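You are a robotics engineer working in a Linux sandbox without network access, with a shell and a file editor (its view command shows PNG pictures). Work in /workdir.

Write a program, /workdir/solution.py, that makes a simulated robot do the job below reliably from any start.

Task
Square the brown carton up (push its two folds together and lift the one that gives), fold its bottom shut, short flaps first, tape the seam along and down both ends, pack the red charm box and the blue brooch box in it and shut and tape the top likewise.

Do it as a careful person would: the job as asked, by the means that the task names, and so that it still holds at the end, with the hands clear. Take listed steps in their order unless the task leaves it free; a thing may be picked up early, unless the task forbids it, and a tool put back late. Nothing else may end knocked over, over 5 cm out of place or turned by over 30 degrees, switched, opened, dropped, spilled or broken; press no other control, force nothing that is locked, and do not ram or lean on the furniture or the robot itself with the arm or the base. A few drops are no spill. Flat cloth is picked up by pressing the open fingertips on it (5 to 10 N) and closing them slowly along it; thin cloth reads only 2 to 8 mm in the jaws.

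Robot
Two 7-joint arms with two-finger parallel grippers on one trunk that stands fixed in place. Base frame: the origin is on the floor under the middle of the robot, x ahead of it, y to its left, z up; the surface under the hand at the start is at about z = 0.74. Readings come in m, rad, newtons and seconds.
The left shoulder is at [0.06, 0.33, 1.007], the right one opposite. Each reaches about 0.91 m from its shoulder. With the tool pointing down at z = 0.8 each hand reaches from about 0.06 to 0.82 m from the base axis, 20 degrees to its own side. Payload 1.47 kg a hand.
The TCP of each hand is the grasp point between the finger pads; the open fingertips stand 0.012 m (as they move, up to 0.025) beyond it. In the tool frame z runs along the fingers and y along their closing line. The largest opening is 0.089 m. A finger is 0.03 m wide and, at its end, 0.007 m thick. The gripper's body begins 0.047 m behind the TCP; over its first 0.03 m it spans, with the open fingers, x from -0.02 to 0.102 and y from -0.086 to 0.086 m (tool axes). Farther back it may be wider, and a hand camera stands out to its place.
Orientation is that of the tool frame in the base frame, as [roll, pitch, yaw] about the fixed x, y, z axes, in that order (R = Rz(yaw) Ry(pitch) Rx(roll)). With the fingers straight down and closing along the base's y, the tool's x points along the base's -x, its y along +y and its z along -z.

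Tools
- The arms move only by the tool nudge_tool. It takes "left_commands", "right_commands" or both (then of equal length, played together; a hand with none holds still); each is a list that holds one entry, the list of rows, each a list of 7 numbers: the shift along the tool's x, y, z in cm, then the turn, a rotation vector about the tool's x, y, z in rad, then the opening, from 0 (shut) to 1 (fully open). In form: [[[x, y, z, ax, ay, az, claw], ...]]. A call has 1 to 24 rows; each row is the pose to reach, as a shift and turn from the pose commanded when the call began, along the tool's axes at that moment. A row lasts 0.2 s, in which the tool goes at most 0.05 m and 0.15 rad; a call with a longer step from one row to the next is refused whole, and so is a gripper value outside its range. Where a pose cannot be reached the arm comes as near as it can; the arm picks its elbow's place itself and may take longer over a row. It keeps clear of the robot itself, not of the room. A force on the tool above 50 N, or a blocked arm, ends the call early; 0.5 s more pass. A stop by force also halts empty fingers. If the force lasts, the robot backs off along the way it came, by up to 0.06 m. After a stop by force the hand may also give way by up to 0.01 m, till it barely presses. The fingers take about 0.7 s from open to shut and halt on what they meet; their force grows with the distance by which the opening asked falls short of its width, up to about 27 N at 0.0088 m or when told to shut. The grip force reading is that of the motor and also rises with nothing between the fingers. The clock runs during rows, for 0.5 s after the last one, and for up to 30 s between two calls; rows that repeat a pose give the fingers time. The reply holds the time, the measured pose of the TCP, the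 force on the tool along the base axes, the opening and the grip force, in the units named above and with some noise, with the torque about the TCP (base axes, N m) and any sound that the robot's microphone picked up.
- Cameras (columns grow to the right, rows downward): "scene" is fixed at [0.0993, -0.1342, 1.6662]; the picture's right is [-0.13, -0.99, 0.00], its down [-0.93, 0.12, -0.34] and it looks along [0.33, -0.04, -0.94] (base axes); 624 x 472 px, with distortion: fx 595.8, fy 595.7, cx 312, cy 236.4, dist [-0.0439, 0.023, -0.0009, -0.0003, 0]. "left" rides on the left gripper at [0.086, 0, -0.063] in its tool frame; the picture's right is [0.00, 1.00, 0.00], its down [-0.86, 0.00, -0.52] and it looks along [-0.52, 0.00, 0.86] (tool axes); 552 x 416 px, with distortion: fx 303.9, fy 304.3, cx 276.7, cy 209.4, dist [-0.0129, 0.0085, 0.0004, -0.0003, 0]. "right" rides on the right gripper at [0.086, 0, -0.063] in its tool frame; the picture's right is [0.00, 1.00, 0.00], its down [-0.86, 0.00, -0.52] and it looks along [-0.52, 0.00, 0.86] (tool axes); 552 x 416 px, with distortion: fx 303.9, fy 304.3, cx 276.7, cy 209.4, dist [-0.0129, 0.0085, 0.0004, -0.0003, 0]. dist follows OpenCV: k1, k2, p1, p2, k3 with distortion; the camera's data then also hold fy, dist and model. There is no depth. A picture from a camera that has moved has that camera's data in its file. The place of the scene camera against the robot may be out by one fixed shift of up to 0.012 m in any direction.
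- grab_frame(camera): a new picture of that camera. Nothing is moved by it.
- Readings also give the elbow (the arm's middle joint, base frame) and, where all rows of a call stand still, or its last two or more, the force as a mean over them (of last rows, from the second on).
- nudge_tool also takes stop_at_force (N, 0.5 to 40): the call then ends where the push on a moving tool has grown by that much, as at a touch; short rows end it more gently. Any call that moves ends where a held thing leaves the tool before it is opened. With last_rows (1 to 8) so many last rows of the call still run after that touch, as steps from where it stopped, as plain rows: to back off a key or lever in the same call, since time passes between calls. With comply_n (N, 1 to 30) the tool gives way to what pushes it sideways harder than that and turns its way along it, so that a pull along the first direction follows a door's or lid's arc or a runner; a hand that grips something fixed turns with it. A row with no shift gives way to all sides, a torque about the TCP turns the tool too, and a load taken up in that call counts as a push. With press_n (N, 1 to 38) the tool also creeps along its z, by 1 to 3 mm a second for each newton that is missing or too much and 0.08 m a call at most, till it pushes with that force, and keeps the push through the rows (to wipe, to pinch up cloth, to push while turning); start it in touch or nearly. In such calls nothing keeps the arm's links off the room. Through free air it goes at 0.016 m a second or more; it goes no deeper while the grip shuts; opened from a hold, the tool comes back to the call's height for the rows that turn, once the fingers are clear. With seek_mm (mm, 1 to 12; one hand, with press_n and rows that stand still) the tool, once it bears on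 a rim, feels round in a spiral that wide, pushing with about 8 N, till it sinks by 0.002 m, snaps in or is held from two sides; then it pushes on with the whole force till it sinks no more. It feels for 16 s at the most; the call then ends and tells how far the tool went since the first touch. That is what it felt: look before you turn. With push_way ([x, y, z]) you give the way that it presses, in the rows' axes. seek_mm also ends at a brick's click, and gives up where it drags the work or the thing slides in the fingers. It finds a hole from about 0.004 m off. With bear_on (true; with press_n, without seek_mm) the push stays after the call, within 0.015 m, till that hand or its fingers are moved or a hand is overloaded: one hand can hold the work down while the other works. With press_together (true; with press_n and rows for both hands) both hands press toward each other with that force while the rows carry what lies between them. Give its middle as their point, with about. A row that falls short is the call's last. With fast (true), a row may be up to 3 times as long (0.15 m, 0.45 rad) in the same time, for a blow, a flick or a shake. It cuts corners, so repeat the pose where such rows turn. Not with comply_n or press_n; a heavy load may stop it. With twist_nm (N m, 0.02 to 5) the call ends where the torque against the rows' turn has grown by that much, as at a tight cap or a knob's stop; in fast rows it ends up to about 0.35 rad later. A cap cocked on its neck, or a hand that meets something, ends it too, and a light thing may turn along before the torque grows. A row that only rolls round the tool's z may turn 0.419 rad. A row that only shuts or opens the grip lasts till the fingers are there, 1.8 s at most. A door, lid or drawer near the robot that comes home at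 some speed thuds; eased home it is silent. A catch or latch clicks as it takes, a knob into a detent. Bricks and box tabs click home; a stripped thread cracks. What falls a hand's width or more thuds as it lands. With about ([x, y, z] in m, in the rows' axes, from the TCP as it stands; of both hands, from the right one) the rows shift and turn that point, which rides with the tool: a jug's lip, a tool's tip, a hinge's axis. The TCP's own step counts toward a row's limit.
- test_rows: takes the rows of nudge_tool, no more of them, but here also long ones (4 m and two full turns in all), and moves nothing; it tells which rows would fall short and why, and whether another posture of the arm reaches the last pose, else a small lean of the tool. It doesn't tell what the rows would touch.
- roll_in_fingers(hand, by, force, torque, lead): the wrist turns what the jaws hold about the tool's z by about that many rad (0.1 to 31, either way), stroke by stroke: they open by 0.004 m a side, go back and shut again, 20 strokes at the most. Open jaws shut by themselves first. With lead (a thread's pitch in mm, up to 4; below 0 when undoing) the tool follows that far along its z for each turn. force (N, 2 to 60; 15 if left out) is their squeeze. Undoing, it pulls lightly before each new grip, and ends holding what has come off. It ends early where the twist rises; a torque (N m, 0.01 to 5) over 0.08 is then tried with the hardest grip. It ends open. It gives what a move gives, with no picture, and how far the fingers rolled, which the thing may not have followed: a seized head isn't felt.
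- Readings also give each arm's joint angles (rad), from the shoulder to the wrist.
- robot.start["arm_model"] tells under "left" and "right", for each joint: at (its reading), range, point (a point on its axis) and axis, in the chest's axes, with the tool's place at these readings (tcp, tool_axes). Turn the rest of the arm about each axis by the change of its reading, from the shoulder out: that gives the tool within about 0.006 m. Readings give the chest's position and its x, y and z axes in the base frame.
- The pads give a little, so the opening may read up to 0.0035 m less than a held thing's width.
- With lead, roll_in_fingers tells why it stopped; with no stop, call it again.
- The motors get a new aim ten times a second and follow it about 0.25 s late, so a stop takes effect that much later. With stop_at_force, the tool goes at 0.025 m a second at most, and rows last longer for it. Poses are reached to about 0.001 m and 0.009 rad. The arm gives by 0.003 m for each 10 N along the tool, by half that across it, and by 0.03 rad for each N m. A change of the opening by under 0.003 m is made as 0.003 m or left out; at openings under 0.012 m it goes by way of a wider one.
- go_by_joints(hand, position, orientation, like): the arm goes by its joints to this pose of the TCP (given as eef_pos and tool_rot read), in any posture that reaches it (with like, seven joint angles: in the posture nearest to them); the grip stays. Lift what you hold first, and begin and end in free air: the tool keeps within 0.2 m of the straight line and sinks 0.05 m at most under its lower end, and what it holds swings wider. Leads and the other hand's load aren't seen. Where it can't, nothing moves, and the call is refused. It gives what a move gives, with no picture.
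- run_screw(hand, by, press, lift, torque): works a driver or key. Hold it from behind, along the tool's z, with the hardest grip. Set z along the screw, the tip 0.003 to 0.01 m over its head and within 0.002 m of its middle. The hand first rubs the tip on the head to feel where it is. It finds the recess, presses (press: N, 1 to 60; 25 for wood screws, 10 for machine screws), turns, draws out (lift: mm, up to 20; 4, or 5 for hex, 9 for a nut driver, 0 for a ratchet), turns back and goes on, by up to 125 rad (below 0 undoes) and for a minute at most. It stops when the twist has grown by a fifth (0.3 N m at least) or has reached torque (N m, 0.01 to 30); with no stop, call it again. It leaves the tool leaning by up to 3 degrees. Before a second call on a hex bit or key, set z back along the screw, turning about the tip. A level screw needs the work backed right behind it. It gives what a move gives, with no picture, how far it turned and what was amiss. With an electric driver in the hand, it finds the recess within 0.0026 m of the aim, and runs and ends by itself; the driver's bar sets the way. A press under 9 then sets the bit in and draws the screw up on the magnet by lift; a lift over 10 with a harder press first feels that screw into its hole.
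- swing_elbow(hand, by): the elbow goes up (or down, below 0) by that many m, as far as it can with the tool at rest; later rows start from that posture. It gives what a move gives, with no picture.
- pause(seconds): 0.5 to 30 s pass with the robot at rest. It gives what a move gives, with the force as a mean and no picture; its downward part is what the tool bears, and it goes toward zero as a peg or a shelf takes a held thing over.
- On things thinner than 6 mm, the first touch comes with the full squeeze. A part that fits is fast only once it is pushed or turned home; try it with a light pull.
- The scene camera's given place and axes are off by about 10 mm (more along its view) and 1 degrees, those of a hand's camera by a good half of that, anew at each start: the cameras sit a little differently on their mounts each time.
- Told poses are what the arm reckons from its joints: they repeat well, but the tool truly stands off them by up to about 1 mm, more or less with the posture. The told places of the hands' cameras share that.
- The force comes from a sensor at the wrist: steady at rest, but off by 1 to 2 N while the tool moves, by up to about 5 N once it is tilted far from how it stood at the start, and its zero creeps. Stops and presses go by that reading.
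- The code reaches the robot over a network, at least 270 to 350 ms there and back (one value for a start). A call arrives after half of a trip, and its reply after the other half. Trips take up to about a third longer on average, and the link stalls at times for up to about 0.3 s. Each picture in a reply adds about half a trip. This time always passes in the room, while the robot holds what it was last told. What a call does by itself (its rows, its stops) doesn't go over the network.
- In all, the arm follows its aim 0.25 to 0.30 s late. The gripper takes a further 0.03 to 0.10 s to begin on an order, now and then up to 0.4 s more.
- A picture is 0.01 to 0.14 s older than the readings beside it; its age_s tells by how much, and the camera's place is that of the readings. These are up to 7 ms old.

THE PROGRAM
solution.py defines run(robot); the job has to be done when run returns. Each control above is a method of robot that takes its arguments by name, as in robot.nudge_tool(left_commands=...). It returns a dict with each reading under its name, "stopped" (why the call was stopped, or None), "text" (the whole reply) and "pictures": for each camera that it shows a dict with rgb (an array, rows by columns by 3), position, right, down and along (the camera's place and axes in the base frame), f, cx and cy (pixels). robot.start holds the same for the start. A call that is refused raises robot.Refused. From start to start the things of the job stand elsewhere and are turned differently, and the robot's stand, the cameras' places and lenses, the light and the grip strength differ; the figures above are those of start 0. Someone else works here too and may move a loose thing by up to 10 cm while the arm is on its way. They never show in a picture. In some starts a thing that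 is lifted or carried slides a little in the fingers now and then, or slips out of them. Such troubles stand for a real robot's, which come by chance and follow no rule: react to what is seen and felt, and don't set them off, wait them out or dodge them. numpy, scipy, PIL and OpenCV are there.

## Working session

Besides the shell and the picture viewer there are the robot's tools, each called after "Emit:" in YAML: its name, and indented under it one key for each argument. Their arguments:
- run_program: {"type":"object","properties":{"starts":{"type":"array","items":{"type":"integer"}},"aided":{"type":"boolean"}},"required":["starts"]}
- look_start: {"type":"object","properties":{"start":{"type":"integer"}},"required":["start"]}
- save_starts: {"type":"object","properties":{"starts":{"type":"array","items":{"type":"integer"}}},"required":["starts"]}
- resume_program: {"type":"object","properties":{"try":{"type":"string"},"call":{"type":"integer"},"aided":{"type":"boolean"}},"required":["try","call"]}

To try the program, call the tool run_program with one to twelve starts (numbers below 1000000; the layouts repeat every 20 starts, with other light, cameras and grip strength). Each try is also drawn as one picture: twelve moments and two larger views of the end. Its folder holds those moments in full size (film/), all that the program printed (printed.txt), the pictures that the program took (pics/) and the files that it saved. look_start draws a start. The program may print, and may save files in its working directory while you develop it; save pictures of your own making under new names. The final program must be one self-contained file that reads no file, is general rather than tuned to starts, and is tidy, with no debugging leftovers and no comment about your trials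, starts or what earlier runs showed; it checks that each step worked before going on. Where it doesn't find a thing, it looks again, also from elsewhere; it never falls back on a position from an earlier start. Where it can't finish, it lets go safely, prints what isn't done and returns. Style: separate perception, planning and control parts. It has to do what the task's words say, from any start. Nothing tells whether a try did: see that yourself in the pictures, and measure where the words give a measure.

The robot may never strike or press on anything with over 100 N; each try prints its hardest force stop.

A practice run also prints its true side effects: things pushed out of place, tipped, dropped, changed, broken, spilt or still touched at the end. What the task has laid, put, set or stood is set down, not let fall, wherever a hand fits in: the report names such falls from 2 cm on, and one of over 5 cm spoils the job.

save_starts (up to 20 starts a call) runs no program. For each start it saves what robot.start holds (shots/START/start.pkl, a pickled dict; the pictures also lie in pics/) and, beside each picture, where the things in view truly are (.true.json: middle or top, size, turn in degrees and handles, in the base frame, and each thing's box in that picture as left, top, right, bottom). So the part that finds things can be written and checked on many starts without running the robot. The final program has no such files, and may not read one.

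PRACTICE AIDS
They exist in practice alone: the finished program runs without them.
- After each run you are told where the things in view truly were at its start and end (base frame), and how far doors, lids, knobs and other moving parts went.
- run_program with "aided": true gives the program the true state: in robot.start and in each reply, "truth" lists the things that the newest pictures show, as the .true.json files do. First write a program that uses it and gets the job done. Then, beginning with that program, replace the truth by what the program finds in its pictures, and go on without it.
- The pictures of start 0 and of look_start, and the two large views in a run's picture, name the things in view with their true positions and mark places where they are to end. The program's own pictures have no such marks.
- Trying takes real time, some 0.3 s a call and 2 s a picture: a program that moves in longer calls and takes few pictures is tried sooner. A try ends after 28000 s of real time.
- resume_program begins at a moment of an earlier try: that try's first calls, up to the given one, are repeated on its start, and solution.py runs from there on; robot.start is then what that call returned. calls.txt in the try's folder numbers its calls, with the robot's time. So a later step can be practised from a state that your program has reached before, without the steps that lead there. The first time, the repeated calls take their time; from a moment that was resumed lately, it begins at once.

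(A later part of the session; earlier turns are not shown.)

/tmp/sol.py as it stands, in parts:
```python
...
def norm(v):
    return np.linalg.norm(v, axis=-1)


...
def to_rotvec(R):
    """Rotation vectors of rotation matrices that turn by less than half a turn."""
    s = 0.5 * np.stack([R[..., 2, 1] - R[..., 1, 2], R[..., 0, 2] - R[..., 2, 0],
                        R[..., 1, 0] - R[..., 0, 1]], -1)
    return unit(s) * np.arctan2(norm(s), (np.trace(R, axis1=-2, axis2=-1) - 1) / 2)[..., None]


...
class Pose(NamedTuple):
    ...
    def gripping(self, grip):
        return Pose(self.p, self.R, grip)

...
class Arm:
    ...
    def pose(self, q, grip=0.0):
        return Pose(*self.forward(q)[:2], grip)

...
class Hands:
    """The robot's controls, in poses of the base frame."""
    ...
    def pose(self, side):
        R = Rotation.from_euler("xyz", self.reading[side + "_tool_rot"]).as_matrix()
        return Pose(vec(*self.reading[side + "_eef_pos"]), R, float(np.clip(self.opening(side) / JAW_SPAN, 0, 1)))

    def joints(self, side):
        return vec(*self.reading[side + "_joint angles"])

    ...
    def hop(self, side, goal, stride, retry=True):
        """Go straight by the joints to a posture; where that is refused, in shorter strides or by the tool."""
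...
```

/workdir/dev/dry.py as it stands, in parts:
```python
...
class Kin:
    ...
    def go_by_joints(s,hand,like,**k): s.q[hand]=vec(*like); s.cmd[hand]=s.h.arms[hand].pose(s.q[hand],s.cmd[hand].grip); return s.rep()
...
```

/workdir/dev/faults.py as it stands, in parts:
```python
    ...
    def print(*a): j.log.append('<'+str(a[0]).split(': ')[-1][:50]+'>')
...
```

View /workdir/runs/114_start269/film.png

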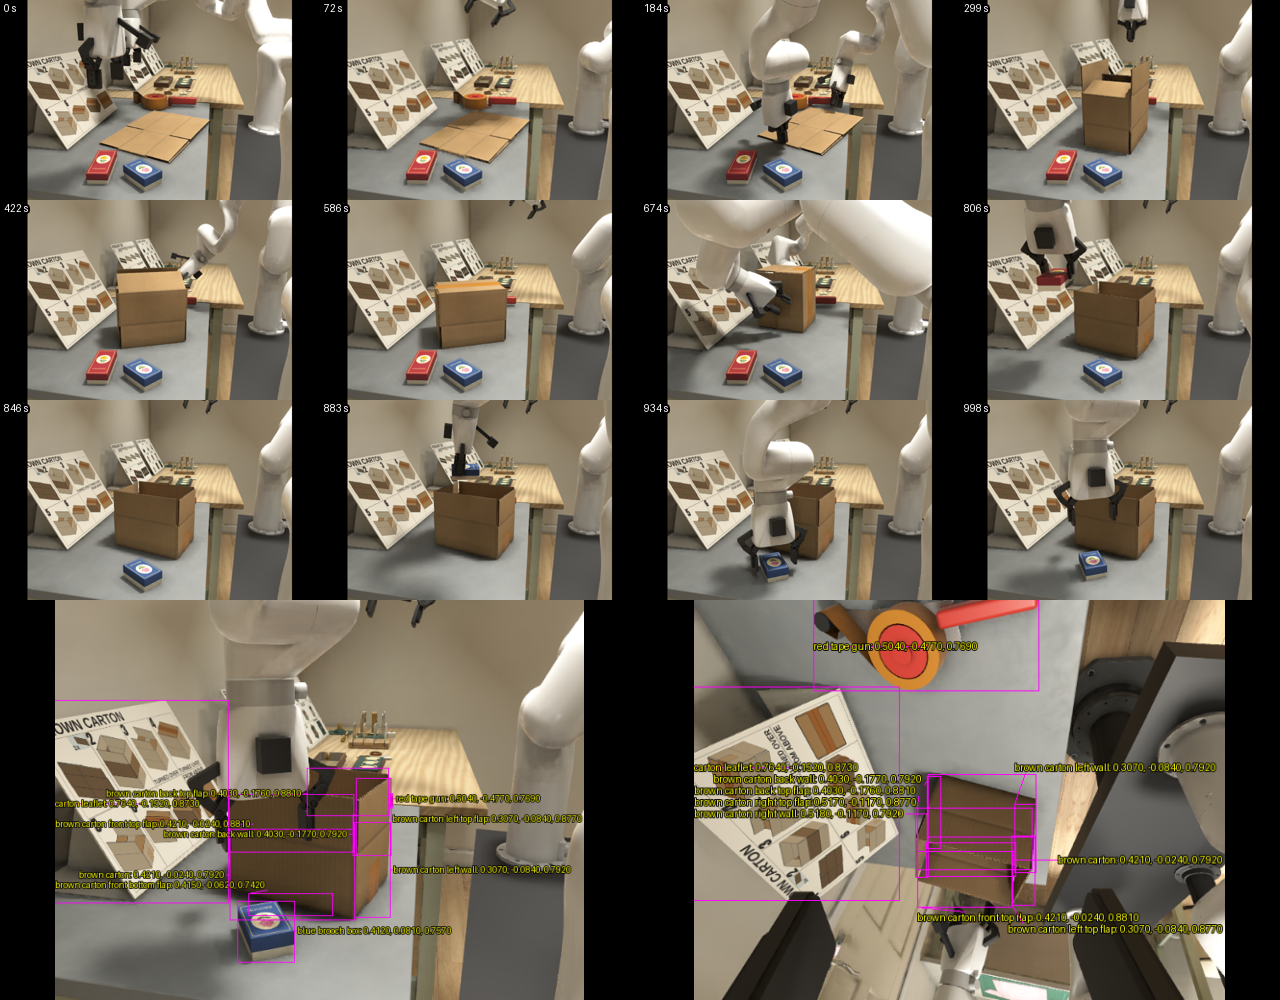

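```bash
cd /workdir && grep -n "lifted\|stand_by\|stands_by\|retire" src/*.py; cat src/70_hands.py
```

```text
src/55_skills.py:61:    """Push the folds together while one is lifted, then fold past square, for the card springs back.
src/75_mover.py:9:        self.standing_by, self.lifted = {}, {}
src/75_mover.py:46:    def stands_by(self, side):
src/75_mover.py:47:        postures = [known[side] for known in (self.standing_by, self.lifted) if side in known]
src/75_mover.py:50:    def retire(self, side, further=0.0):
src/75_mover.py:53:        A load, which may slip, waits low over the place where it was lifted.
src/75_mover.py:55:        if side in self.lifted and not further and self.reach({side: (self.lifted[side], self.hands.aim[side].grip)}):
src/75_mover.py:63:    def stand_by(self, *sides):
src/75_mover.py:66:            if not self.stands_by(side):
src/75_mover.py:67:                self.retire(side)
src/75_mover.py:68:        if not all(map(self.stands_by, sides or SIDES)):
src/75_mover.py:74:            if self.stands_by(side) and sphere_gap(track.centres, track.radii, *self.hands.hull(side)).min() < 0.04:
src/75_mover.py:75:                self.retire(side, further)
src/80_job.py:55:        self.mover.stand_by()
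src/80_job.py:65:            self.mover.stand_by(side)
src/80_job.py:87:        self.mover.stand_by()
src/80_job.py:166:        self.mover.lifted[side] = self.hands.joints(side)
src/80_job.py:184:            self.mover.stand_by(other(side))
src/80_job.py:204:        self.mover.lifted.pop(side, None)
src/80_job.py:303:            self.mover.retire("left")
src/80_job.py:332:        self.mover.stand_by("left")
src/80_job.py:351:        self.mover.stand_by()
src/80_job.py:445:        self.mover.stand_by()
# ======================================================================================
# Control
# ======================================================================================

ROW_SHIFT, ROW_TURN, CALL_ROWS = 0.045, 0.14, 24
STRIDE, LOADED_STRIDE = 0.9, 0.45


class Hands:
    """The robot's controls, in poses of the base frame."""

    def __init__(self, robot):
        self.robot = robot
        self.reading = dict(robot.start)
        chest = Pose(vec(*self.reading["chest position"]),
                     Rotation.from_matrix(np.array(self.reading["chest axes"]).T).as_matrix())
        self.arms = {side: Arm(self.reading["arm_model"][side], chest) for side in SIDES}
        self.aim = {side: self.pose(side) for side in SIDES}
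        self.load = {side: NO_LOAD for side in SIDES}
        self.heard = ""

    def pose(self, side):
        R = Rotation.from_euler("xyz", self.reading[side + "_tool_rot"]).as_matrix()
        return Pose(vec(*self.reading[side + "_eef_pos"]), R, float(np.clip(self.opening(side) / JAW_SPAN, 0, 1)))

    def joints(self, side):
        return vec(*self.reading[side + "_joint angles"])

    def force(self, side):
        return vec(*self.reading[side + "_wrist_force"])

    def opening(self, side):
        return self.reading[side + "_opening"]

    def spheres(self, side):
        return np.r_[hand_spheres(self.pose(side).grip), self.load[side]]

    def hull(self, side):
        return self.arms[side].hull(self.joints(side), self.spheres(side))

    def note(self, reply):
        self.reading.update(reply)
        self.heard += " ".join(line for line in reply["text"].split("\n") if line.startswith("heard"))
        return reply["stopped"]

    def rest(self, seconds=0.5):
        self.note(self.robot.pause(seconds=seconds))

    def picture(self, camera):
        reply = self.robot.grab_frame(camera=camera)
        self.note(reply)
        return self.view(camera, reply["pictures"][camera])

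    def view(self, camera, picture):
        hulls = [self.arms[side].hull(self.joints(side), hand_spheres(self.pose(side).grip)) for side in SIDES]
        return View(camera, picture, np.concatenate([np.c_[centres, radii] for centres, radii in hulls]))

    def hop(self, side, goal, stride, retry=True):
        """Go straight by the joints to a posture; where that is refused, in shorter strides or by the tool."""
        start = self.joints(side)
        count = int(np.ceil(np.abs(goal - start).max() / stride + 1e-9))
        for t in np.arange(1, count + 1) / count:
            q = start + (goal - start) * t
            pose = self.arms[side].pose(q, self.aim[side].grip)
            try:
                stop = self.note(self.robot.go_by_joints(
                    hand=side, position=pose.p.tolist(), like=q.tolist(),
                    orientation=Rotation.from_matrix(pose.R).as_euler("xyz").tolist()))
            except self.robot.Refused:
                stop = self.hop(side, q, stride / 4, False) if retry else self.move(side, pose, step=0.02)
            self.aim[side] = self.pose(side).gripping(pose.grip) if stop else pose
            if stop:
                return stop
        return None

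    def follow(self, paths, step=ROW_SHIFT, patience=3, **options):
        """Lead the hands together through their lists of poses; returns why they stopped, if they did.

        Card that springs off a pad is reported as a held thing lost; hands with no load go on after that.
        """
        rows, last = {side: [] for side in paths}, dict(self.aim)
        for goals in zip(*paths.values()):
            goals = dict(zip(paths, goals))
            count = max(max(norm(goal.p - last[side].p) / step,
                            norm(to_rotvec(last[side].R.T @ goal.R)) / ROW_TURN) for side, goal in goals.items())
            count = int(np.ceil(count + 1e-9))
            for side, goal in goals.items():
                rows[side] += [last[side].toward(goal, (k + 1) / count) for k in range(count)]
            last.update(goals)
        while rows[side]:
            part = {side: poses[:CALL_ROWS] for side, poses in rows.items()}
            commands = {side + "_commands": [[self.row(side, pose) for pose in poses]] for side, poses in part.items()}
            stop = self.note(self.robot.nudge_tool(**commands, **options))
            for side, poses in part.items():
                self.aim[side] = self.pose(side).gripping(poses[-1].grip) if stop else poses[-1]
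            if stop and "held thing" in stop and not any(len(self.load[side]) for side in paths) and patience:
                done = int(re.search(r"row (\d+)|$", stop)[1] or 1) - 1
                return self.follow({side: poses[done:] for side, poses in rows.items()}, step, patience - 1, **options)
            if stop or any(map(self.fell_short, paths)):
                return stop or "an arm fell short of its aim"
            rows = {side: poses[CALL_ROWS:] for side, poses in rows.items()}
        return None

    def fell_short(self, side):
        return norm(self.pose(side).p - self.aim[side].p) > 0.01 + 0.0012 * norm(self.force(side))

    def holds(self, side):
        """Whether something keeps the jaws from shutting as far as they were told to."""
        return self.opening(side) > self.aim[side].grip * JAW_SPAN + 0.0018

    def row(self, side, pose):
        local = self.aim[side].inverse().carry(pose)
        shift, twist = local.p * 100, Rotation.from_matrix(local.R).as_rotvec()
        return [*shift.tolist(), *twist.tolist(), float(np.clip(pose.grip, 0, 1))]

    def move(self, side, *poses, **options):
        return self.follow({side: poses}, **options)

    def shift(self, side, by, **options):
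        return self.move(side, self.aim[side].shifted(by), **options)

    def grip(self, side, grip):
        if abs(grip - self.aim[side].grip) > 0.01:
            self.aim[side] = self.aim[side].gripping(grip)
            self.move(side, self.aim[side])

    def bear(self, ways, force, unloaded, give):
        """Shift the hands, each along its way, till they push with a force; give is in metres a newton."""
        for tries_left in range(4, -1, -1):
            missing = force + np.mean([(self.force(side) - unloaded[side]) @ way for side, way in ways.items()])
            if abs(missing) < 0.15 * force or not tries_left:
                return force - missing
            by = np.clip(missing * give, -0.004, 0.004)
            self.follow({side: [self.aim[side].shifted(way * by)] for side, way in ways.items()})
```

```bash
cd /workdir && cat src/80_job.py src/90_run.py
```

```text
# ======================================================================================
# The job
# ======================================================================================

ATTEMPTS = 5
UNMOVED = 0.006
COMPUTING_ERRORS = ArithmeticError, LookupError, ValueError, cv2.error


class Held(NamedTuple):
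    """A thing as it lay, the pose on it at which the tool took it, and the opening that frees it."""
    thing: Thing
    grasp: Pose
    open_grip: float


class Bench:
    """Keeps track of where things are, and brings the hands to them."""

    def __init__(self, robot):
        self.hands = Hands(robot)
        self.planner = Planner(self.hands.arms)
        self.eyes, self.mover, self.worker = Eyes(self.hands), Mover(self.hands, self.planner), Worker(self.hands)
        self.world, self.rounds = None, 0
        self.views, self.rivals = [], []
        self.held, self.lost, self.doubted, self.homes = {}, {}, {}, {}

    @property
    def carton(self):
        return self.world.things["carton"]

    @property
    def tactics(self):
        return Tactics(self.planner, self.world)

    def adopt(self, world):
        self.world, self.mover.blocks, self.mover.middle = world, world.blocks, world.middle

    def expect(self, carton, *rivals):
        """Note the state that the carton should be in, and others that it may be in instead."""
        self.world.things["carton"], self.rivals = carton, list(rivals)

    def in_hand(self, side):
        thing, grasp, _ = self.held[side]
        return replace(thing, pose=self.hands.pose(side).carry(grasp.inverse()))

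    def look(self, *cameras):
        hiding = [block for side in self.held for block in self.in_hand(side).blocks()]
        return [view.without(hiding) for view in self.eyes.look(*cameras)]

    def tour(self):
        """Bring the free hands' cameras to one viewpoint after another, a little elsewhere each time round."""
        shift = 0.05 * heading(110 * self.rounds) * bool(self.rounds)
        self.rounds += 1
        self.mover.stand_by()
        for side in [side for side in SIDES if side not in self.held]:
            out = self.hands.arms[side].mirror
            y = out * 0.25 - 0.1
            for eye, target, rolls in (((0.33, y, 1.2), (0.62, -0.12, TABLE), (150, 180, 210)),
                                       ((0.38, y - out * 0.22, 1.22), (0.62, out * 0.1 - 0.1, TABLE), (90, -90)),
                                       ((0.36, y - out * 0.05, 1.19), (0.7, -0.12, 0.8), (0,)),
                                       ((0.42, y, 1.28), (0.48, y - out * 0.06, TABLE), (0,))):
                if self.mover.point_camera(side, eye + shift, vec(*target), rolls):
                    yield side
            self.mover.stand_by(side)
        yield from ("scene", *SIDES)

    def survey(self):
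        """Look at the table from many places, which also tells how the cameras sit."""
        self.views = [self.hands.picture(camera) for camera in self.tour()]
        self.eyes.calibrate(self.views)
        self.adopt(first_world(self.views))

    def update(self, sought=()):
        """Take over what the latest views show; returns the names of the things that they do."""
        seen = set()
        for name, thing in {**self.world.things, **self.lost}.items():
            guesses = [thing, *self.rivals] if name == "carton" else [thing]
            sighting = follow_up(self.views, self.world, guesses, name in sought or name in self.lost)
            if believed(sighting):
                self.world.things[name] = sighting.thing
                self.lost.pop(name, None)
                seen.add(name)
        return seen

    def stand_back(self):
        self.mover.stand_by()
        self.views = self.look()

    def review(self, *wanted):
        """See where everything is; look from other places for the carton and what else is wanted."""
        self.stand_back()
        missing = {"carton", *wanted} - self.update()
        if missing:
            self.views = [view for camera in self.tour() for view in self.look(camera)]
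            missing -= self.update(missing)
        if missing:
            raise Setback(f"the {missing.pop()} was not found")
        self.rivals = []

    def locate(self, name):
        if name in self.lost:
            self.review(name)
        return self.world.things[name]

    def approach(self, name, planning):
        """Bring the hands over a thing that is still where it was seen; returns the plan and its paths.

        The hands hide much of it there, so less is asked of that view each time a free one shows it unmoved.
        """
        plan, confirmed = None, 0
        for _ in range(ATTEMPTS):
            thing = self.locate(name)
            plan = plan if confirmed else planning(thing)
            if not plan:
                raise Cramped(f"the hands have no room at the {name}")
            self.mover.begin(plan, thing)
            views = unhidden(self.look("scene", *plan.tracks), self.world, thing)
            sighting = refine(views, thing)
            clear = sighting.support >= enough_support(thing) * (0.6 if confirmed else 1.0)
            there = clear and sighting.thing.distance(thing) < (0.02 if confirmed else 0.01)
            if there:
                thing = self.world.things[name] = refine(views + unhidden(self.views, self.world, thing), thing).thing
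            if there or confirmed > 1:
                paths = plan.paths(thing)
                self.worker.play(paths, "hover")
                return plan, paths
            self.review(name)
            confirmed = confirmed + 1 if self.world.things[name].distance(thing) < UNMOVED else 0
        raise Setback(f"the {name} does not keep still")

    def close_in(self, name, planning):
        """Go on till the hands all but touch the thing, and take a last look, unless that has misled here before."""
        plan, paths = self.approach(name, planning)
        self.worker.approach(paths, "near")
        thing, doubted = self.world.things[name], self.doubted.pop(name, None)
        misleading = doubted and doubted.distance(thing) < UNMOVED
        if not misleading and has_moved(self.look("scene", *paths), self.world, thing):
            self.doubted[name] = thing
            self.worker.approach(paths, "hover")
            raise Setback(f"the {name} has moved")
        return plan, paths

    def work_on_carton(self, planning, action, outcomes=None):
        """Do something to the carton and see what has become of it; outcomes gives its likely states."""
        plan, paths = self.close_in("carton", planning)
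        self.expect(*(outcomes(self.carton) if outcomes else [plan.goal]), self.carton)
        action(paths)
        self.review()

    def set_right(self, name, planning, action):
        """Turn or shift a thing that lies badly; how it then lies is to be seen anew."""
        plan, paths = self.approach(name, planning)
        self.worker.approach(paths, "near")
        self.lost[name] = self.world.things[name] = plan.goal
        action(paths)

    def pick_up(self, name, planning, grasp, width, load):
        paths = self.close_in(name, planning)[1]
        (side, path), = paths.items()
        self.worker.grasp(paths, width)
        self.hands.load[side], self.mover.cares[side] = load, carrying_cares(grasp, self.world.table)
        self.held[side] = Held(self.world.things.pop(name), grasp, path["near"][0].grip)
        self.homes.setdefault(name, self.held[side].thing)
        self.worker.play(paths, "lift", step=0.012)
        self.mover.lifted[side] = self.hands.joints(side)

    def present_grasp(self, side):
        """The tool's pose on the thing that it holds, which may have slid in the fingers; None if too far to tell."""
        if not self.hands.holds(side):
            raise Setback("the hand lost what it held")
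        thing, grasp, _ = self.held[side]
        if thing.upper_side < 1:
            return grasp
        sighting = refine_held(self.eyes.look(side), self.in_hand(side), grasp.p)
        if sighting.support < 0.3:
            return None
        return sighting.thing.pose.inverse().carry(self.hands.pose(side)).gripping(grasp.grip)

    def sound_grasp(self, side, leeway):
        """The present grasp; what has slid too far is put down, to be taken anew."""
        grasp, held, palm = self.present_grasp(side), self.held[side], vec(0, 0, -0.1)
        if not grasp or norm(grasp.points(palm) - held.grasp.points(palm)) > leeway:
            self.mover.stand_by(other(side))
            self.put_down(side)
            raise Setback(f"the {held.thing.name} had slid in the fingers")
        return grasp

    def put_down(self, side, there=None):
        """Put what is held at a place; with none given, the gun goes to its own and a box to where it lay."""
        thing, grasp, open_grip = self.held[side]
        there = there or (self.homes[thing.name] if isinstance(thing, Gun) else thing)
        plan = self.tactics.put_back(there, side, grasp, open_grip, near=self.hands.joints(side))
        if not plan:
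            raise Setback(f"the place for the {there.name} is out of reach")
        self.mover.begin(plan, there)
        self.worker.set_down({side: putting_back(there, self.present_grasp(side) or grasp, open_grip)}, firm=True)
        self.let_go(side)
        self.world.things[there.name] = there
        self.review(there.name)

    def let_go(self, side):
        self.hands.load[side], self.mover.cares[side] = NO_LOAD, ()
        self.mover.lifted.pop(side, None)
        return self.held.pop(side).thing

    def recover(self):
        """After a setback, get clear and see how things stand."""
        for side in [side for side in self.held if not self.hands.holds(side)]:
            thing = self.let_go(side)
            self.lost[thing.name] = thing
        if self.world:
            self.worker.withdraw(self.carton)
            self.review()


class Job(Bench):
    """Each step looks, plans, acts and checks; after a Setback it can be run again."""

    def __init__(self, robot):
        super().__init__(robot)
        self.berth_way, self.packed, self.rips = None, [], Counter()
        self.troubles = Setback, robot.Refused, *COMPUTING_ERRORS

    def square(self):
        for limit in (EASY, HARD, HARD):
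            if self.carton.skew < 45 and worst([self.tactics.square(self.carton)]) > limit:
                self.work_on_carton(self.tactics.drag_to_square, self.worker.drag)
        if self.carton.skew < SQUARE_ENOUGH:
            self.work_on_carton(self.tactics.square, self.worker.square,
                                lambda carton: [carton.opened(skew) for skew in (84, 70, 50, 30)])
        if self.carton.skew < SQUARE_ENOUGH:
            raise Setback("the carton is not square")

    def turn_up(self, end):
        def need(carton):
            return [self.tactics.fold_short(carton) if end == BOTTOM else self.tactics.carry(carton, carton, 0.02)]

        for _ in range(6):
            if self.carton.upper_end == end:
                return
            self.work_on_carton(lambda carton: self.tactics.tip_toward(carton, end, need), self.worker.tip)
        raise Setback("the carton did not turn over")

    def carry_carton(self, planning):
        action = self.worker.tip if self.carton.long_flaps.max() > LONG_FOLDED else self.worker.carry
        self.work_on_carton(partial(planning, lift=0.005 if self.packed else 0.02), action)

    def make_room(self, need):
        """Carry the carton to where what comes next is easy, unless it is so already."""
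        for limit in (EASY, HARD):
            if worst(need(self.carton)) > limit:
                self.carry_carton(partial(self.tactics.carry_for, need=need))

    def fold_short(self, end):
        self.turn_up(end)
        for deepest in SHORT_FOLD + vec(0, 10):
            if self.carton.short_flaps.min() < SHORT_FOLDED:
                if not self.tactics.fold_short(self.carton):
                    self.make_room(lambda carton: [self.tactics.fold_short(carton)])
                self.work_on_carton(partial(self.tactics.fold_short, deepest=deepest), self.worker.fold_short,
                                    lambda carton: [carton.folded(angle) for angle in (SHORT_REST, SHORT_REST / 2)])
        if self.carton.short_flaps.min() < SHORT_FOLDED:
            raise Setback("the short flaps did not stay down")

    def fold_long(self, end):
        self.fold_short(end)
        if self.carton.long_flaps.max() < LONG_FOLDED:
            self.make_room(self.tactics.for_taping)
        if self.carton.long_flaps.min() < LONG_FOLDED:
            self.work_on_carton(self.tactics.fold_long, self.worker.fold_long, lambda carton: [
                carton.folded(90, angles) for angles in (LONG_REST, (LONG_REST, 0), (0, LONG_REST))])
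        if self.carton.long_flaps.min() < LONG_FOLDED:
            raise Setback("the long flaps did not fold")

    def pick_up_gun(self, side):
        self.pick_up(Gun.name, partial(self.tactics.take_gun, side=side), GUN_GRASP, HANDLE_HIGH[1] - HANDLE_LOW[1],
                     gun_load(GUN_GRASP))

    def right_gun(self):
        """The left hand takes a gun that it can pass to the right one; any other is set right where it is."""
        gun = self.locate(Gun.name)
        home = self.homes.get(Gun.name, gun)
        if self.tactics.take_gun(gun, "left") and self.tactics.passing_place(home):
            self.pick_up_gun("left")
        else:
            self.set_right(Gun.name, partial(self.tactics.right_gun, home=home), self.worker.carry)

    def take_gun(self):
        for _ in range(ATTEMPTS):
            if "left" in self.held:
                self.put_down("left", self.tactics.passing_place(self.homes[Gun.name]))
            if "right" in self.held:
                return
            if self.tactics.take_gun(self.locate(Gun.name)):
                return self.pick_up_gun("right")
            self.right_gun()
        raise Cramped("the hands have no room at the tape gun")

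    def tape(self, end):
        if not self.is_taped(end):
            self.lay_tape(end)
            self.mover.retire("left")
            self.put_gun_back()
            if not self.is_taped(end):
                raise Setback("the tape does not cover the seam and both ends")
        self.expect(self.carton.sealed())
        self.rips.clear()

    def lay_tape(self, end):
        if self.carton.upper_end != end or not self.tactics.tape(self.carton):
            self.put_gun_back()
            self.fold_long(end)
            self.make_room(self.tactics.for_taping)
        self.take_gun()
        plans = self.tactics.tape(self.carton)
        if not plans:
            raise Setback("the seam is out of the gun's reach")
        rolling, shut, steady = plans
        self.mover.begin(rolling, self.carton)
        self.mover.begin(shut, self.carton)
        views = self.look("scene", "left")
        sighting = refine(views, self.carton)
        if sighting.support < 0.4 or sighting.thing.distance(self.carton) > 0.015:
            raise Setback("the carton has moved")
        self.expect(refine(views + self.views, self.carton).thing)
        grasp, (direction,) = self.sound_grasp("right", 0.025), rolling.tracks["right"].choice
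        taper = Taper(self.worker, taping(self.carton, grasp, direction), direction, self.rips)
        self.expect(self.carton.folded(90, 90), self.carton.folded(90, LONG_REST))
        with self.worker.holding(shut.paths(self.carton)):
            taper.start()
        self.mover.stand_by("left")
        taper.cross()
        self.mover.begin(steady, self.carton)
        with self.worker.holding(steady.paths(self.carton)):
            taper.finish()

    def is_taped(self, end):
        return self.carton.upper_end == end and self.carton.long_flaps.min() > SHUT and not self.tape_is_missing()

    def tape_is_missing(self):
        """An end that the pictures leave in doubt is looked at from close by; out of reach, the sound has to tell."""
        carton = self.carton
        for end in BOTH_WAYS:
            wall = level_frame(carton, carton.lid_height - 0.03, end).carry(Pose(X * HALF_LENGTH, np.eye(3)))
            eyes = [wall.points(vec(x, y, z)) for x, z in ((0.17, 0.22), (0.11, 0.2), (0.12, 0.27))
                    for y in (0, 0.1, -0.1)]
            if not all(tape_shown(self.views, carton, end)):
                if any(self.mover.point_camera("left", eye, wall.p) for eye in eyes):
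                    self.views += self.look("left")
        self.mover.stand_by()
        shown = {end: tape_shown(self.views, carton, end) for end in (0, *BOTH_WAYS)}
        return (any(False in stretches for stretches in shown.values())
                or any(None in shown[end] and self.rips[end] < len(shown[end]) for end in BOTH_WAYS))

    def put_gun_back(self):
        home = self.homes.get(Gun.name)
        if home and (self.held or not self.locate(Gun.name).lies_like(home)):
            self.take_gun()
            self.put_down("right")
            if not self.locate(Gun.name).lies_like(home):
                raise Setback("the tape gun is not in its place")
        self.homes.pop(Gun.name, None)

    def take_box(self, name):
        if not self.held:
            box = self.locate(name)
            self.pick_up(name, self.tactics.take_box, box_grasp(box), 2 * box.half[1], box_load(box))
        return next(iter(self.held))

    def is_hemmed_in(self, box):
        return not (box.on_end or self.tactics.take_box(box)) and self.tactics.draw_out(box) is not None

    def draw_out(self, name):
        self.set_right(name, self.tactics.draw_out, self.worker.drag)
        self.review(name)

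    def make_way(self):
        """Do the first of these that applies.

        Put down what is held, take the carton away from a fallen gun, draw out a box that is hemmed in,
        or put the nearest box further off.
        """
        for side in self.held:
            return self.put_down(side)
        home = self.homes.get(Gun.name)
        if home and self.tactics.carry_aside(self.carton, home, 0.02):
            return self.carry_carton(partial(self.tactics.carry_aside, home=home))
        for box in filter(self.is_hemmed_in, self.world.boxes):
            return self.draw_out(box.name)
        for box in sorted(self.world.boxes, key=lambda box: box.blocks()[0].distance(self.world.middle)):
            take = self.tactics.take_box(box)
            there = take and self.tactics.out_of_the_way(box, *take.tracks)
            if there:
                return self.put_down(self.take_box(box.name), there)

    def for_packing(self, carton):
        return self.tactics.for_packing(carton, [self.berth_way] if self.packed else BERTH_WAYS)

    def prepare_packing(self):
        self.turn_up(TOP)
        self.make_room(self.for_packing)
        plans = self.for_packing(self.carton)
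        if worst(plans) == np.inf:
            raise Cramped("the carton cannot be packed where it stands")
        self.berth_way, = (track.choice for track in plans[0].tracks.values())

    def is_inside(self, box):
        """Look into the carton for a box, from right above it if it does not show at once."""
        if shows_inside(self.views, self.carton, box, self.packed):
            return True
        for side in SIDES:
            if self.mover.point_camera(side, at_height(self.carton.pose.p, TABLE + 0.4), self.carton.pose.p):
                return shows_inside(self.look(side), self.carton, box, self.packed)
        return False

    def ready_box(self, name):
        """See to it that a box lies so that a hand can take it and bring it into the carton."""
        for _ in range(3):
            if self.is_hemmed_in(self.locate(name)):
                self.draw_out(name)
            if self.carton.upper_end != TOP or worst(self.tactics.for_packing(self.carton, [self.berth_way])) > HARD:
                self.prepare_packing()
            if not self.locate(name).on_end:
                return
            self.set_right(name, self.tactics.lay_down, self.worker.carry)

    def put_in(self, name):
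        """Bring a box into the carton; till it has been seen there, it counts as lost."""
        if not self.held:
            self.ready_box(name)
        side = self.take_box(name)
        box = self.held[side].thing
        self.approach("carton", lambda carton: self.tactics.pack(carton, box, side, self.berth_way))
        grasp = self.sound_grasp(side, 0.011)
        self.worker.set_down({side: packing(self.carton, box, grasp, *self.berth_way)})
        self.lost[name] = self.let_go(side)
        self.stand_back()

    def pack(self, name):
        if name not in self.lost or not self.is_inside(self.lost[name]):
            self.put_in(name)
            if not self.is_inside(self.lost[name]):
                raise Setback(f"the {name} is not in the carton")
        self.mover.stand_by()
        self.packed.append(self.lost.pop(name))
        self.update()

    def steps(self):
        def closing(name, end):
            return [(f"fold the {name}'s short flaps", partial(self.fold_short, end)),
                    (f"fold the {name}'s long flaps", partial(self.fold_long, end)),
                    ("take the tape gun", self.take_gun),
                    (f"tape the {name}", partial(self.tape, end)),
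                    ("put the tape gun back", self.put_gun_back)]

        return [("find the things", self.survey),
                ("square the carton up", self.square),
                ("turn its bottom up", partial(self.turn_up, BOTTOM)),
                *closing("bottom", BOTTOM),
                ("turn its top up", partial(self.turn_up, TOP)),
                ("set it ready for packing", self.prepare_packing),
                ("pack the red box", partial(self.pack, "red box")),
                ("pack the blue box", partial(self.pack, "blue box")),
                *closing("top", TOP)]

    def attempt(self, name, step):
        """Try a step till it works; tells whether it did."""
        trouble = None
        for _ in range(ATTEMPTS):
            try:
                if trouble:
                    self.recover()
                if isinstance(trouble, Cramped):
                    self.make_way()
                step()
                return True
            except self.troubles as setback:
                trouble = setback
                print(f"Could not {name} yet: {setback}")
        return False

    def give_up(self):
        """Get clear, and put down what is held: where it lay, or else right below the hand."""
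        with suppress(*self.troubles):
            self.recover()
        for side in list(self.held):
            with suppress(*self.troubles):
                self.put_down(side)
        for side, held in self.held.items():
            with suppress(*self.troubles):
                self.worker.set_down_here(side, held.open_grip)

    def do(self):
        steps = self.steps()
        while steps and self.attempt(*steps[0]):
            del steps[0]
        if steps:
            self.give_up()
            print("Not done:", "; ".join(name for name, _ in steps))


def run(robot):
    Job(robot).do()
```

```bash
cd /workdir && cat src/78_worker.py src/79_taper.py
```

```text
def adjusted(poses, planned, actual):
    """Poses with the same offset, in the tool's own axes, as an actual pose has from a planned one."""
    offset = planned.inverse().carry(actual)
    return [pose.carry(offset).gripping(pose.grip) for pose in poses]


class Worker:
    """Plays the skills' paths, given by side and stage, and feels whether they take hold."""

    def __init__(self, hands):
        self.hands = hands

    def play(self, paths, *stages, step=0.02, guard=None, patience=3):
        """With a guard the hands go slowly, and it is a setback if they meet that much more force."""
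        poses = {side: sum((path[stage] for stage in stages), []) for side, path in paths.items()}
        stop = self.hands.follow(poses, step, patience, **({"stop_at_force": guard} if guard else {}))
        if stop:
            raise Setback(stop)

    def approach(self, paths, *stages):
        self.play(paths, *stages, guard=12)

    def forces(self, paths):
        self.hands.rest()
        return {side: self.hands.force(side) for side in paths}

    def press(self, paths, stage, ways, force, give, later=(), step=0.008):
        """Play a stage that ends in touch, set the push, and pass on to later stages how far that took the hands."""
        unloaded = self.forces(paths)
        self.play(paths, stage, step=step)
        if self.hands.bear(ways, force, unloaded, give) < 0.5 * force:
            raise Setback("the hand met nothing to press on")
        for side, path in paths.items():
            path.update({name: adjusted(path[name], path[stage][-1], self.hands.aim[side]) for name in later})

    def drag(self, paths):
        for side, path in paths.items():
            self.press({side: path}, "touch", {side: -UP}, 7.0, 0.0004, ["slide"], step=0.004)
        self.play(paths, "slide", step=0.012)
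        self.play(paths, "leave")

    def square(self, paths):
        self.approach(paths, "down")
        unloaded = self.forces(paths)
        self.play(paths, "pop", step=0.005)
        if max(norm(self.hands.force(side) - unloaded[side]) for side in paths) > 21:
            self.play(paths, "down", "near", "hover", step=0.01)
            raise Setback("the fold did not give")
        self.play(paths, "rise", step=0.01)
        self.play(paths, "pin", step=0.005)
        if max(self.hands.force(side)[2] - unloaded[side][2] for side in paths) < 9:
            raise Setback("the hand did not pin the carton")
        self.play(paths, "overfold")
        self.play(paths, "back", step=0.015)
        self.play(paths, "leave", step=0.015)

    def tip(self, paths):
        ways = {side: unit(path["pinch"][0].p - path["near"][0].p) for side, path in paths.items()}
        self.press(paths, "pinch", ways, 9.0, 0.0006, ["turn", "down"], step=0.01)
        self.play(paths, "turn", step=0.025)
        self.play(paths, "down", "release", step=0.008)
        self.play(paths, "leave", step=0.03)

    def carry(self, paths):
        (side, path), = paths.items()
        self.hands.grip(side, path["carry"][0].grip)
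        if not self.hands.holds(side):
            raise Setback("the grip did not take hold")
        self.play(paths, "carry", step=0.015, patience=0)
        self.play(paths, "down", step=0.008)
        self.hands.grip(side, path["release"][0].grip)
        self.play(paths, "leave")

    def fold_short(self, paths):
        """Flaps that come to rest on what is packed are folded far enough."""
        self.play({side: {"fold": path["fold"][:-2]} for side, path in paths.items()}, "fold", guard=20)
        self.hands.follow({side: path["fold"][-2:] for side, path in paths.items()}, stop_at_force=7)
        self.play(paths, "back", "leave")

    def fold_long(self, paths):
        self.play(paths, "hold", guard=25)
        self.play(paths, "first", guard=35)
        self.play(paths, "cross")
        self.play(paths, "second", guard=35)
        self.play(paths, "back", "leave")

    def grasp(self, paths, width):
        (side, path), = paths.items()
        self.hands.grip(side, path["lift"][0].grip)
        if not self.hands.holds(side) or abs(self.hands.opening(side) - width + 0.001) > 0.0045:
            self.hands.grip(side, path["near"][0].grip)
            self.play(paths, "hover")
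            raise Setback("the grip did not take hold")

    def set_down(self, paths, firm=False):
        """Lower what is held till it stands, and let go; if it meets something early, take it up again.

        Set down firmly, a thing that hangs askew in the fingers is righted by the table.
        """
        (side, path), = paths.items()
        self.play(paths, "hover")
        if not self.hands.move(side, *path["near"], step=0.01, stop_at_force=10.0 if firm else 4.0):
            self.hands.move(side, path["down"][0].shifted(-UP * 0.01), step=0.002, stop_at_force=3.0)
        if not self.hands.holds(side):
            raise Setback("the hand lost what it held")
        if self.hands.aim[side].p[2] > path["down"][0].p[2] + 0.022:
            raise Setback("something is in the way of what is set down")
        self.hands.load[side] = NO_LOAD
        self.hands.grip(side, path["release"][0].grip)
        self.play(paths, "leave", step=0.015)

    def set_down_here(self, side, open_grip):
        """Lower what is held straight down, and let go only if something bears it."""
        stop = self.hands.shift(side, UP * (TABLE - self.hands.aim[side].p[2]), step=0.005, stop_at_force=3.0)
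        if stop and not self.hands.fell_short(side):
            self.hands.load[side] = NO_LOAD
            self.hands.grip(side, open_grip)
            self.hands.shift(side, UP * HOVER, step=0.015)

    @contextmanager
    def holding(self, paths):
        """Keep the left hand pressed on the lid meanwhile."""
        self.play(paths, "hover")
        self.press(paths, "press", {"left": -UP}, 12.0, 0.0005)
        yield
        self.play(paths, "hover")

    def withdraw(self, carton):
        """Let go of the carton, and raise the hands from wherever they are till they are clear of it."""
        block, = carton.blocks()
        height, paths = block.corners()[:, 2].max() + 0.06, {}
        for side in SIDES:
            loaded = len(self.hands.load[side])
            if self.hands.holds(side) and not loaded:
                self.hands.shift(side, -UP * 0.025, step=0.002, stop_at_force=3.0)
                self.hands.grip(side, 0.5)
            aim = self.hands.aim[side]
            lowest = aim.points(self.hands.spheres(side)[:, :3])[:, 2].min()
            if lowest < height:
                outside = block.distance(aim.p) > -0.005 and not loaded
                back = aim.shifted(UP * 0.005 + unit(at_height(aim.p - block.centre, 0)) * 0.02 * outside)
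                paths[side] = [back, back.shifted(UP * (height - lowest))]
        for side in [*paths] * 2:
            self.hands.move(side, paths[side].pop(0), step=0.01, stop_at_force=15.0)


class Taper:
    """Leads the gun along its path. The tape takes only under a firm push, and is then heard to rip off the roll.

    rips counts that sound for each end of the carton; the gun goes toward the end that direction names.
    """

    def __init__(self, worker, path, direction, rips):
        self.worker, self.hands, self.path, self.direction, self.rips = worker, worker.hands, path, direction, rips
        self.onward = unit(path["start"][1].p - path["start"][0].p)
        self.unloaded, self.extra = None, np.zeros(3)

    def lead(self, poses, step=0.006, guard=None):
        self.worker.play({"right": {"on": [pose.shifted(self.extra) for pose in poses]}}, "on", step=step, guard=guard)

    def roll(self, stage, way, force, give):
        """Set the push anew at each pose, and harder where the tape is not heard; returns how often it was."""
        self.hands.heard = ""
        for index, pose in enumerate(self.path[stage]):
            self.lead([pose])
            if self.hands.bear({"right": way}, force, self.unloaded, give) < 0.5 * force:
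                raise Setback("the gun did not meet the carton")
            self.extra = self.hands.aim["right"].p - pose.p
            if self.hands.heard.count("rip") <= index:
                self.hands.bear({"right": way}, 1.3 * force, self.unloaded, give)
        return self.hands.heard.count("rip")

    def start(self):
        self.lead(self.path["hover"], step=0.02)
        self.lead(self.path["near"], step=0.02, guard=12)
        self.unloaded = self.worker.forces(["right"])
        self.rips[-self.direction] += self.roll("climb", self.onward, 5.8, 0.0018)
        self.extra = np.zeros(3)
        self.lead(self.path["onto"])
        self.roll("start", -UP, 8.0, 0.0005)

    def cross(self):
        self.roll("along", -UP, 8.0, 0.0006)

    def finish(self):
        self.extra = np.clip(self.extra, -0.004, 0.004)
        self.lead(self.path["corner"])
        self.unloaded = self.worker.forces(["right"])
        self.rips[self.direction] += self.roll("down", -self.onward, 5.8, 0.0012)
        for _ in range(3):
            self.lead(self.path["cut"])
            if "snap" in self.hands.heard:
                return self.lead(self.path["leave"], step=0.01)
            self.extra = self.extra - self.onward * 0.002
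        raise Setback("the tape was not cut")
```

View /workdir/view/proof114.png

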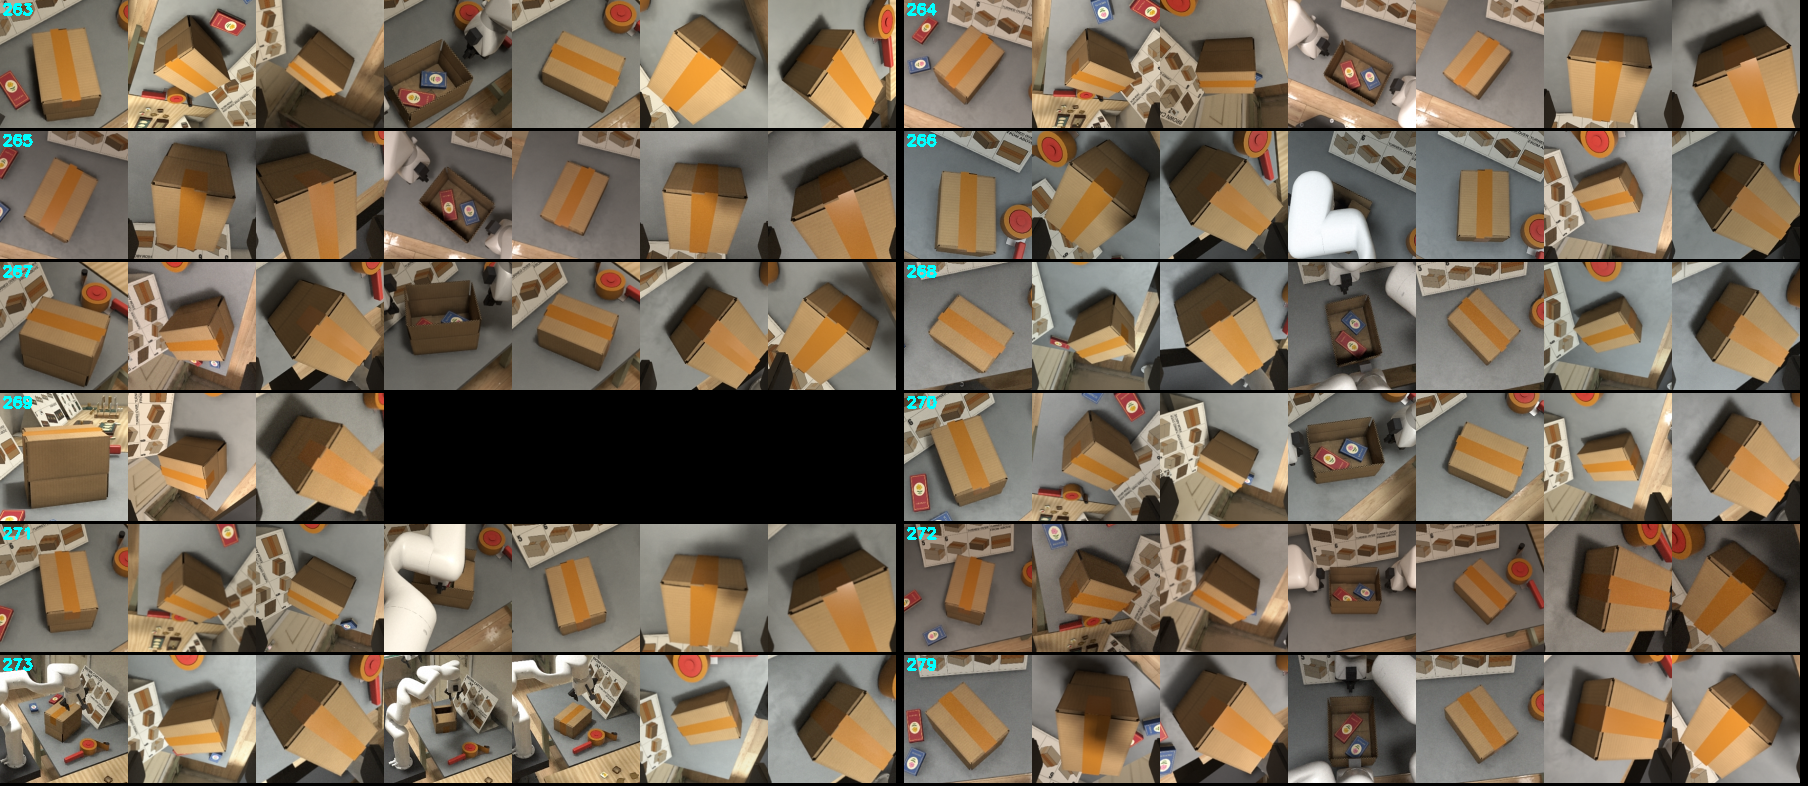

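```bash
cd /workdir && cat > solution.py <<'EOF'
def run(robot):
    import numpy as np
    s = robot.start
    q0, p, r = s["left_joint angles"], s["left_eef_pos"], s["left_tool_rot"]
    print("lifted", q0, p, r)
    up = [p[0], p[1], p[2] + 0.12]
    a = robot.go_by_joints(hand="left", position=up, orientation=list(r), like=list(q0))
    print("up", a["left_joint angles"])
    for k in range(2):
        a = robot.go_by_joints(hand="left", position=list(p), orientation=list(r), like=list(q0))
        print("back", a["left_joint angles"], a["left_eef_pos"], np.linalg.norm(np.subtract(a["left_joint angles"], q0)))
EOF
cat dev/proof.py | head -40
```

```text
# proof.py RUNPREFIX [name]: per start bottom taped (scene + two hand views), packed, top taped (scene + two hand views)
import sys,glob,cv2,numpy as np
def blob(im):
    h=cv2.cvtColor(cv2.GaussianBlur(im,(0,0),2),cv2.COLOR_BGR2HSV); return h
def tape_at(im):
    h=blob(im); m=((h[...,0]>8)&(h[...,0]<24)&(h[...,1]>np.percentile(h[...,1],93))).astype(np.float32)
    yy,xx=np.mgrid[:m.shape[0],:m.shape[1]]; w=cv2.GaussianBlur(m,(0,0),45)*np.exp(-((xx/m.shape[1]-.48)**2+(yy/m.shape[0]-.5)**2)/.12); return np.unravel_index(w.argmax(),w.shape)
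def crop(im,c,r):
    y,x=[int(np.clip(a,r,n-r)) for a,n in zip(c,im.shape)]; return cv2.resize(im[y-r:y+r,x-r:x+r],(128,128),interpolation=cv2.INTER_AREA)
rows=[]
for d in sorted(glob.glob('/workdir/runs/%s_*'%sys.argv[1])):
    F=sorted((int(f.split('/')[-1].split('_')[0]),f.split('_')[-1][:-4],f) for f in glob.glob(d+'/pics/*.png')); S=[f for f in F if f[1]=='scene']
    G=[i for i in range(2,len(S)) if S[i][0]-S[i-1][0]>45]; t=[]
    def taped(i):
        im=cv2.imread(S[i][2]); H=[f for f in F if f[1]!='scene' and S[i][0]<f[0]<(S[i+1][0] if i+1<len(S) else 1e9)][-2:]
        return [crop(im,tape_at(im),125)]+[crop(x,tape_at(x),135) for x in (cv2.imread(f[2]) for f in H)]
    if G: t+=taped(G[0])
    if len(G)>1:
        im=cv2.imread(S[G[-1]-11][2]); t+=[crop(im,tape_at(im),135)]+taped(G[-1])
    t+=[np.zeros((128,128,3),np.uint8)]*(7-len(t)); r=np.hstack(t); cv2.putText(r,d.split('start')[1],(2,14),0,.5,(255,255,0),2); rows.append(np.pad(r,((0,3),(0,8),(0,0))))
rows+=[rows[0]*0]*(len(rows)%2); cv2.imwrite('/workdir/view/%s.png'%(sys.argv[2:]or['proof'])[0],np.vstack([np.hstack(rows[i:i+2]) for i in range(0,len(rows),2)]))
```

Emit:
resume_program:
  try: "114_start269"
  call: 408

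```text
start 269: the program ran to its end; ended at 761 s after 3 calls; force stops 0; side effects: order charms is still touched; picture: runs/115_start269/film.png
truly, at the start (base frame, m): brown carton middle [0.436, -0.104, 0.742], turned -100.0 degrees; red charm box middle [0.484, 0.108, 0.755], turned -163.0 degrees; brown carton inside top [0.392, -0.096, 0.818], turned -100.0 degrees; blue brooch box middle [0.372, 0.112, 0.757], turned 60.0 degrees; brown carton back top flap middle [0.496, -0.268, 0.751], turned to 0.0 degrees (shut 90.0, open 0.0); brown carton front top flap middle [0.523, -0.12, 0.742], turned to 0.0 degrees (shut 90.0, open 0.0); brown carton back wall middle [0.409, -0.252, 0.751], turned to 178.0 degrees (shut 90.0, open 0.0); carton leaflet middle [0.764, -0.152, 0.873], turned -83.0 degrees; brown carton left top flap middle [0.525, -0.09, 0.748], turned to 0.0 degrees (shut 90.0, open 0.0); red tape gun middle [0.502, -0.469, 0.769], turned 12.0 degrees; brown carton left wall middle [0.441, -0.075, 0.748], turned to 2.0 degrees (shut 90.0, open 0.0); brown carton left bottom flap middle [0.357, -0.06, 0.748], turned to 0.0 degrees (shut 90.0, open 0.0); brown carton back bottom flap middle [0.321, -0.236, 0.751], turned to 0.0 degrees (shut 90.0, open 0.0); brown carton right bottom flap middle [0.32, -0.266, 0.744], turned to -0.0 degrees (shut 90.0, open 0.0); brown carton front bottom flap middle [0.348, -0.089, 0.742], turned to 0.0 degrees (shut 90.0, open 0.0)
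truly, at the end (base frame, m): brown carton middle [0.421, -0.024, 0.792], turned -9.0 degrees; red charm box middle [0.484, 0.109, 0.845], turned -163.0 degrees; brown carton inside top [0.409, -0.1, 0.748], turned -9.0 degrees; blue brooch box middle [0.372, 0.112, 0.757], turned 60.0 degrees; brown carton front top flap middle [0.421, -0.024, 0.881], turned to -0.3 degrees (shut 90.0, open 0.0); brown carton front bottom flap middle [0.415, -0.062, 0.742], turned to 90.2 degrees (shut 90.0, open 0.0); brown carton right top flap middle [0.517, -0.117, 0.877], turned to 0.9 degrees (shut 90.0, open 0.0); brown carton right wall middle [0.518, -0.117, 0.792], turned to 87.4 degrees (shut 90.0, open 0.0); brown carton left top flap middle [0.307, -0.084, 0.877], turned to 0.0 degrees (shut 90.0, open 0.0); brown carton left bottom flap middle [0.345, -0.088, 0.746], turned to 89.9 degrees (shut 90.0, open 0.0); brown carton left wall middle [0.307, -0.084, 0.792], turned to 87.4 degrees (shut 90.0, open 0.0); brown carton back top flap middle [0.403, -0.176, 0.881], turned to 0.7 degrees (shut 90.0, open 0.0); brown carton back wall middle [0.403, -0.177, 0.792], turned to 92.6 degrees (shut 90.0, open 0.0); carton leaflet middle [0.764, -0.152, 0.873], turned -83.0 degrees; red tape gun middle [0.504, -0.477, 0.769], turned 13.0 degrees
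truly, parts that move: brown carton back top flap turns from 90 (shut) to 0 (open) degrees: 0 at the start, 0 to 2.1 on the way, 0.7 at the end; brown carton front top flap turns from 90 (shut) to 0 (open) degrees: 0 at the start, -2.3 to 1 on the way, -0.3 at the end; brown carton back wall turns from 90 (shut) to 0 (open) degrees: 178 at the start, 45 to 178 on the way, 92.6 at the end; brown carton left top flap turns from 90 (shut) to 0 (open) degrees: 0 at the start, 0 to 0 on the way, 0 at the end; brown carton left wall turns from 90 (shut) to 0 (open) degrees: 2 at the start, 2 to 135 on the way, 87.4 at the end; brown carton left bottom flap turns from 90 (shut) to 0 (open) degrees: 0 at the start, 0 to 134.7 on the way, 89.9 at the end; brown carton back bottom flap turns from 90 (shut) to 0 (open) degrees: 0 at the start, -2.3 to 90.3 on the way, 90.2 at the end; brown carton right bottom flap turns from 90 (shut) to 0 (open) degrees: -0 at the start, -0 to 124.2 on the way, 89.9 at the end
lifted [-0.035, 0.086, 0.476, 2.36, 0.592, 0.489, -1.328] [0.4887, 0.0923, 0.8663] [3.141, -0.417, -1.265]
up [0.197, -0.124, 0.19, 2.218, 0.471, 0.826, -1.162]
back [-0.024, 0.086, 0.466, 2.36, 0.593, 0.49, -1.33] [0.4886, 0.092, 0.8667] 0.015066519173319335
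back [-0.023, 0.086, 0.464, 2.36, 0.593, 0.49, -1.33] [0.4886, 0.0921, 0.8664] 0.01714642819948222
```

```bash
cd /workdir && cat $(ls src/*.py | grep -v 90_run) > solution.py && cat >> solution.py <<'EOF'
def run(robot):
    h = Hands(robot)
    q0 = h.joints("left"); h.aim["left"] = h.aim["left"].gripping(max(0, h.aim["left"].grip - 0.1))
    m = h.arms["left"].pose(q0, 0)
    print("lifted", q0, h.pose("left").p, "model", m.p, norm(to_rotvec(m.R.T @ h.pose("left").R)))
    for dq in ([0.23, -0.21, -0.29, -0.14, -0.12, 0.34, 0.17], [-0.1, -0.1, -0.3, -0.3, -0.12, 0.4, 0.17]):
        print(h.hop("left", q0 + dq, 0.45), h.joints("left"), h.pose("left").p)
        for k in range(2):
            print(h.hop("left", q0, 0.45), h.joints("left"), h.pose("left").p, norm(h.joints("left") - q0))
EOF
```

```text
(no output)
```

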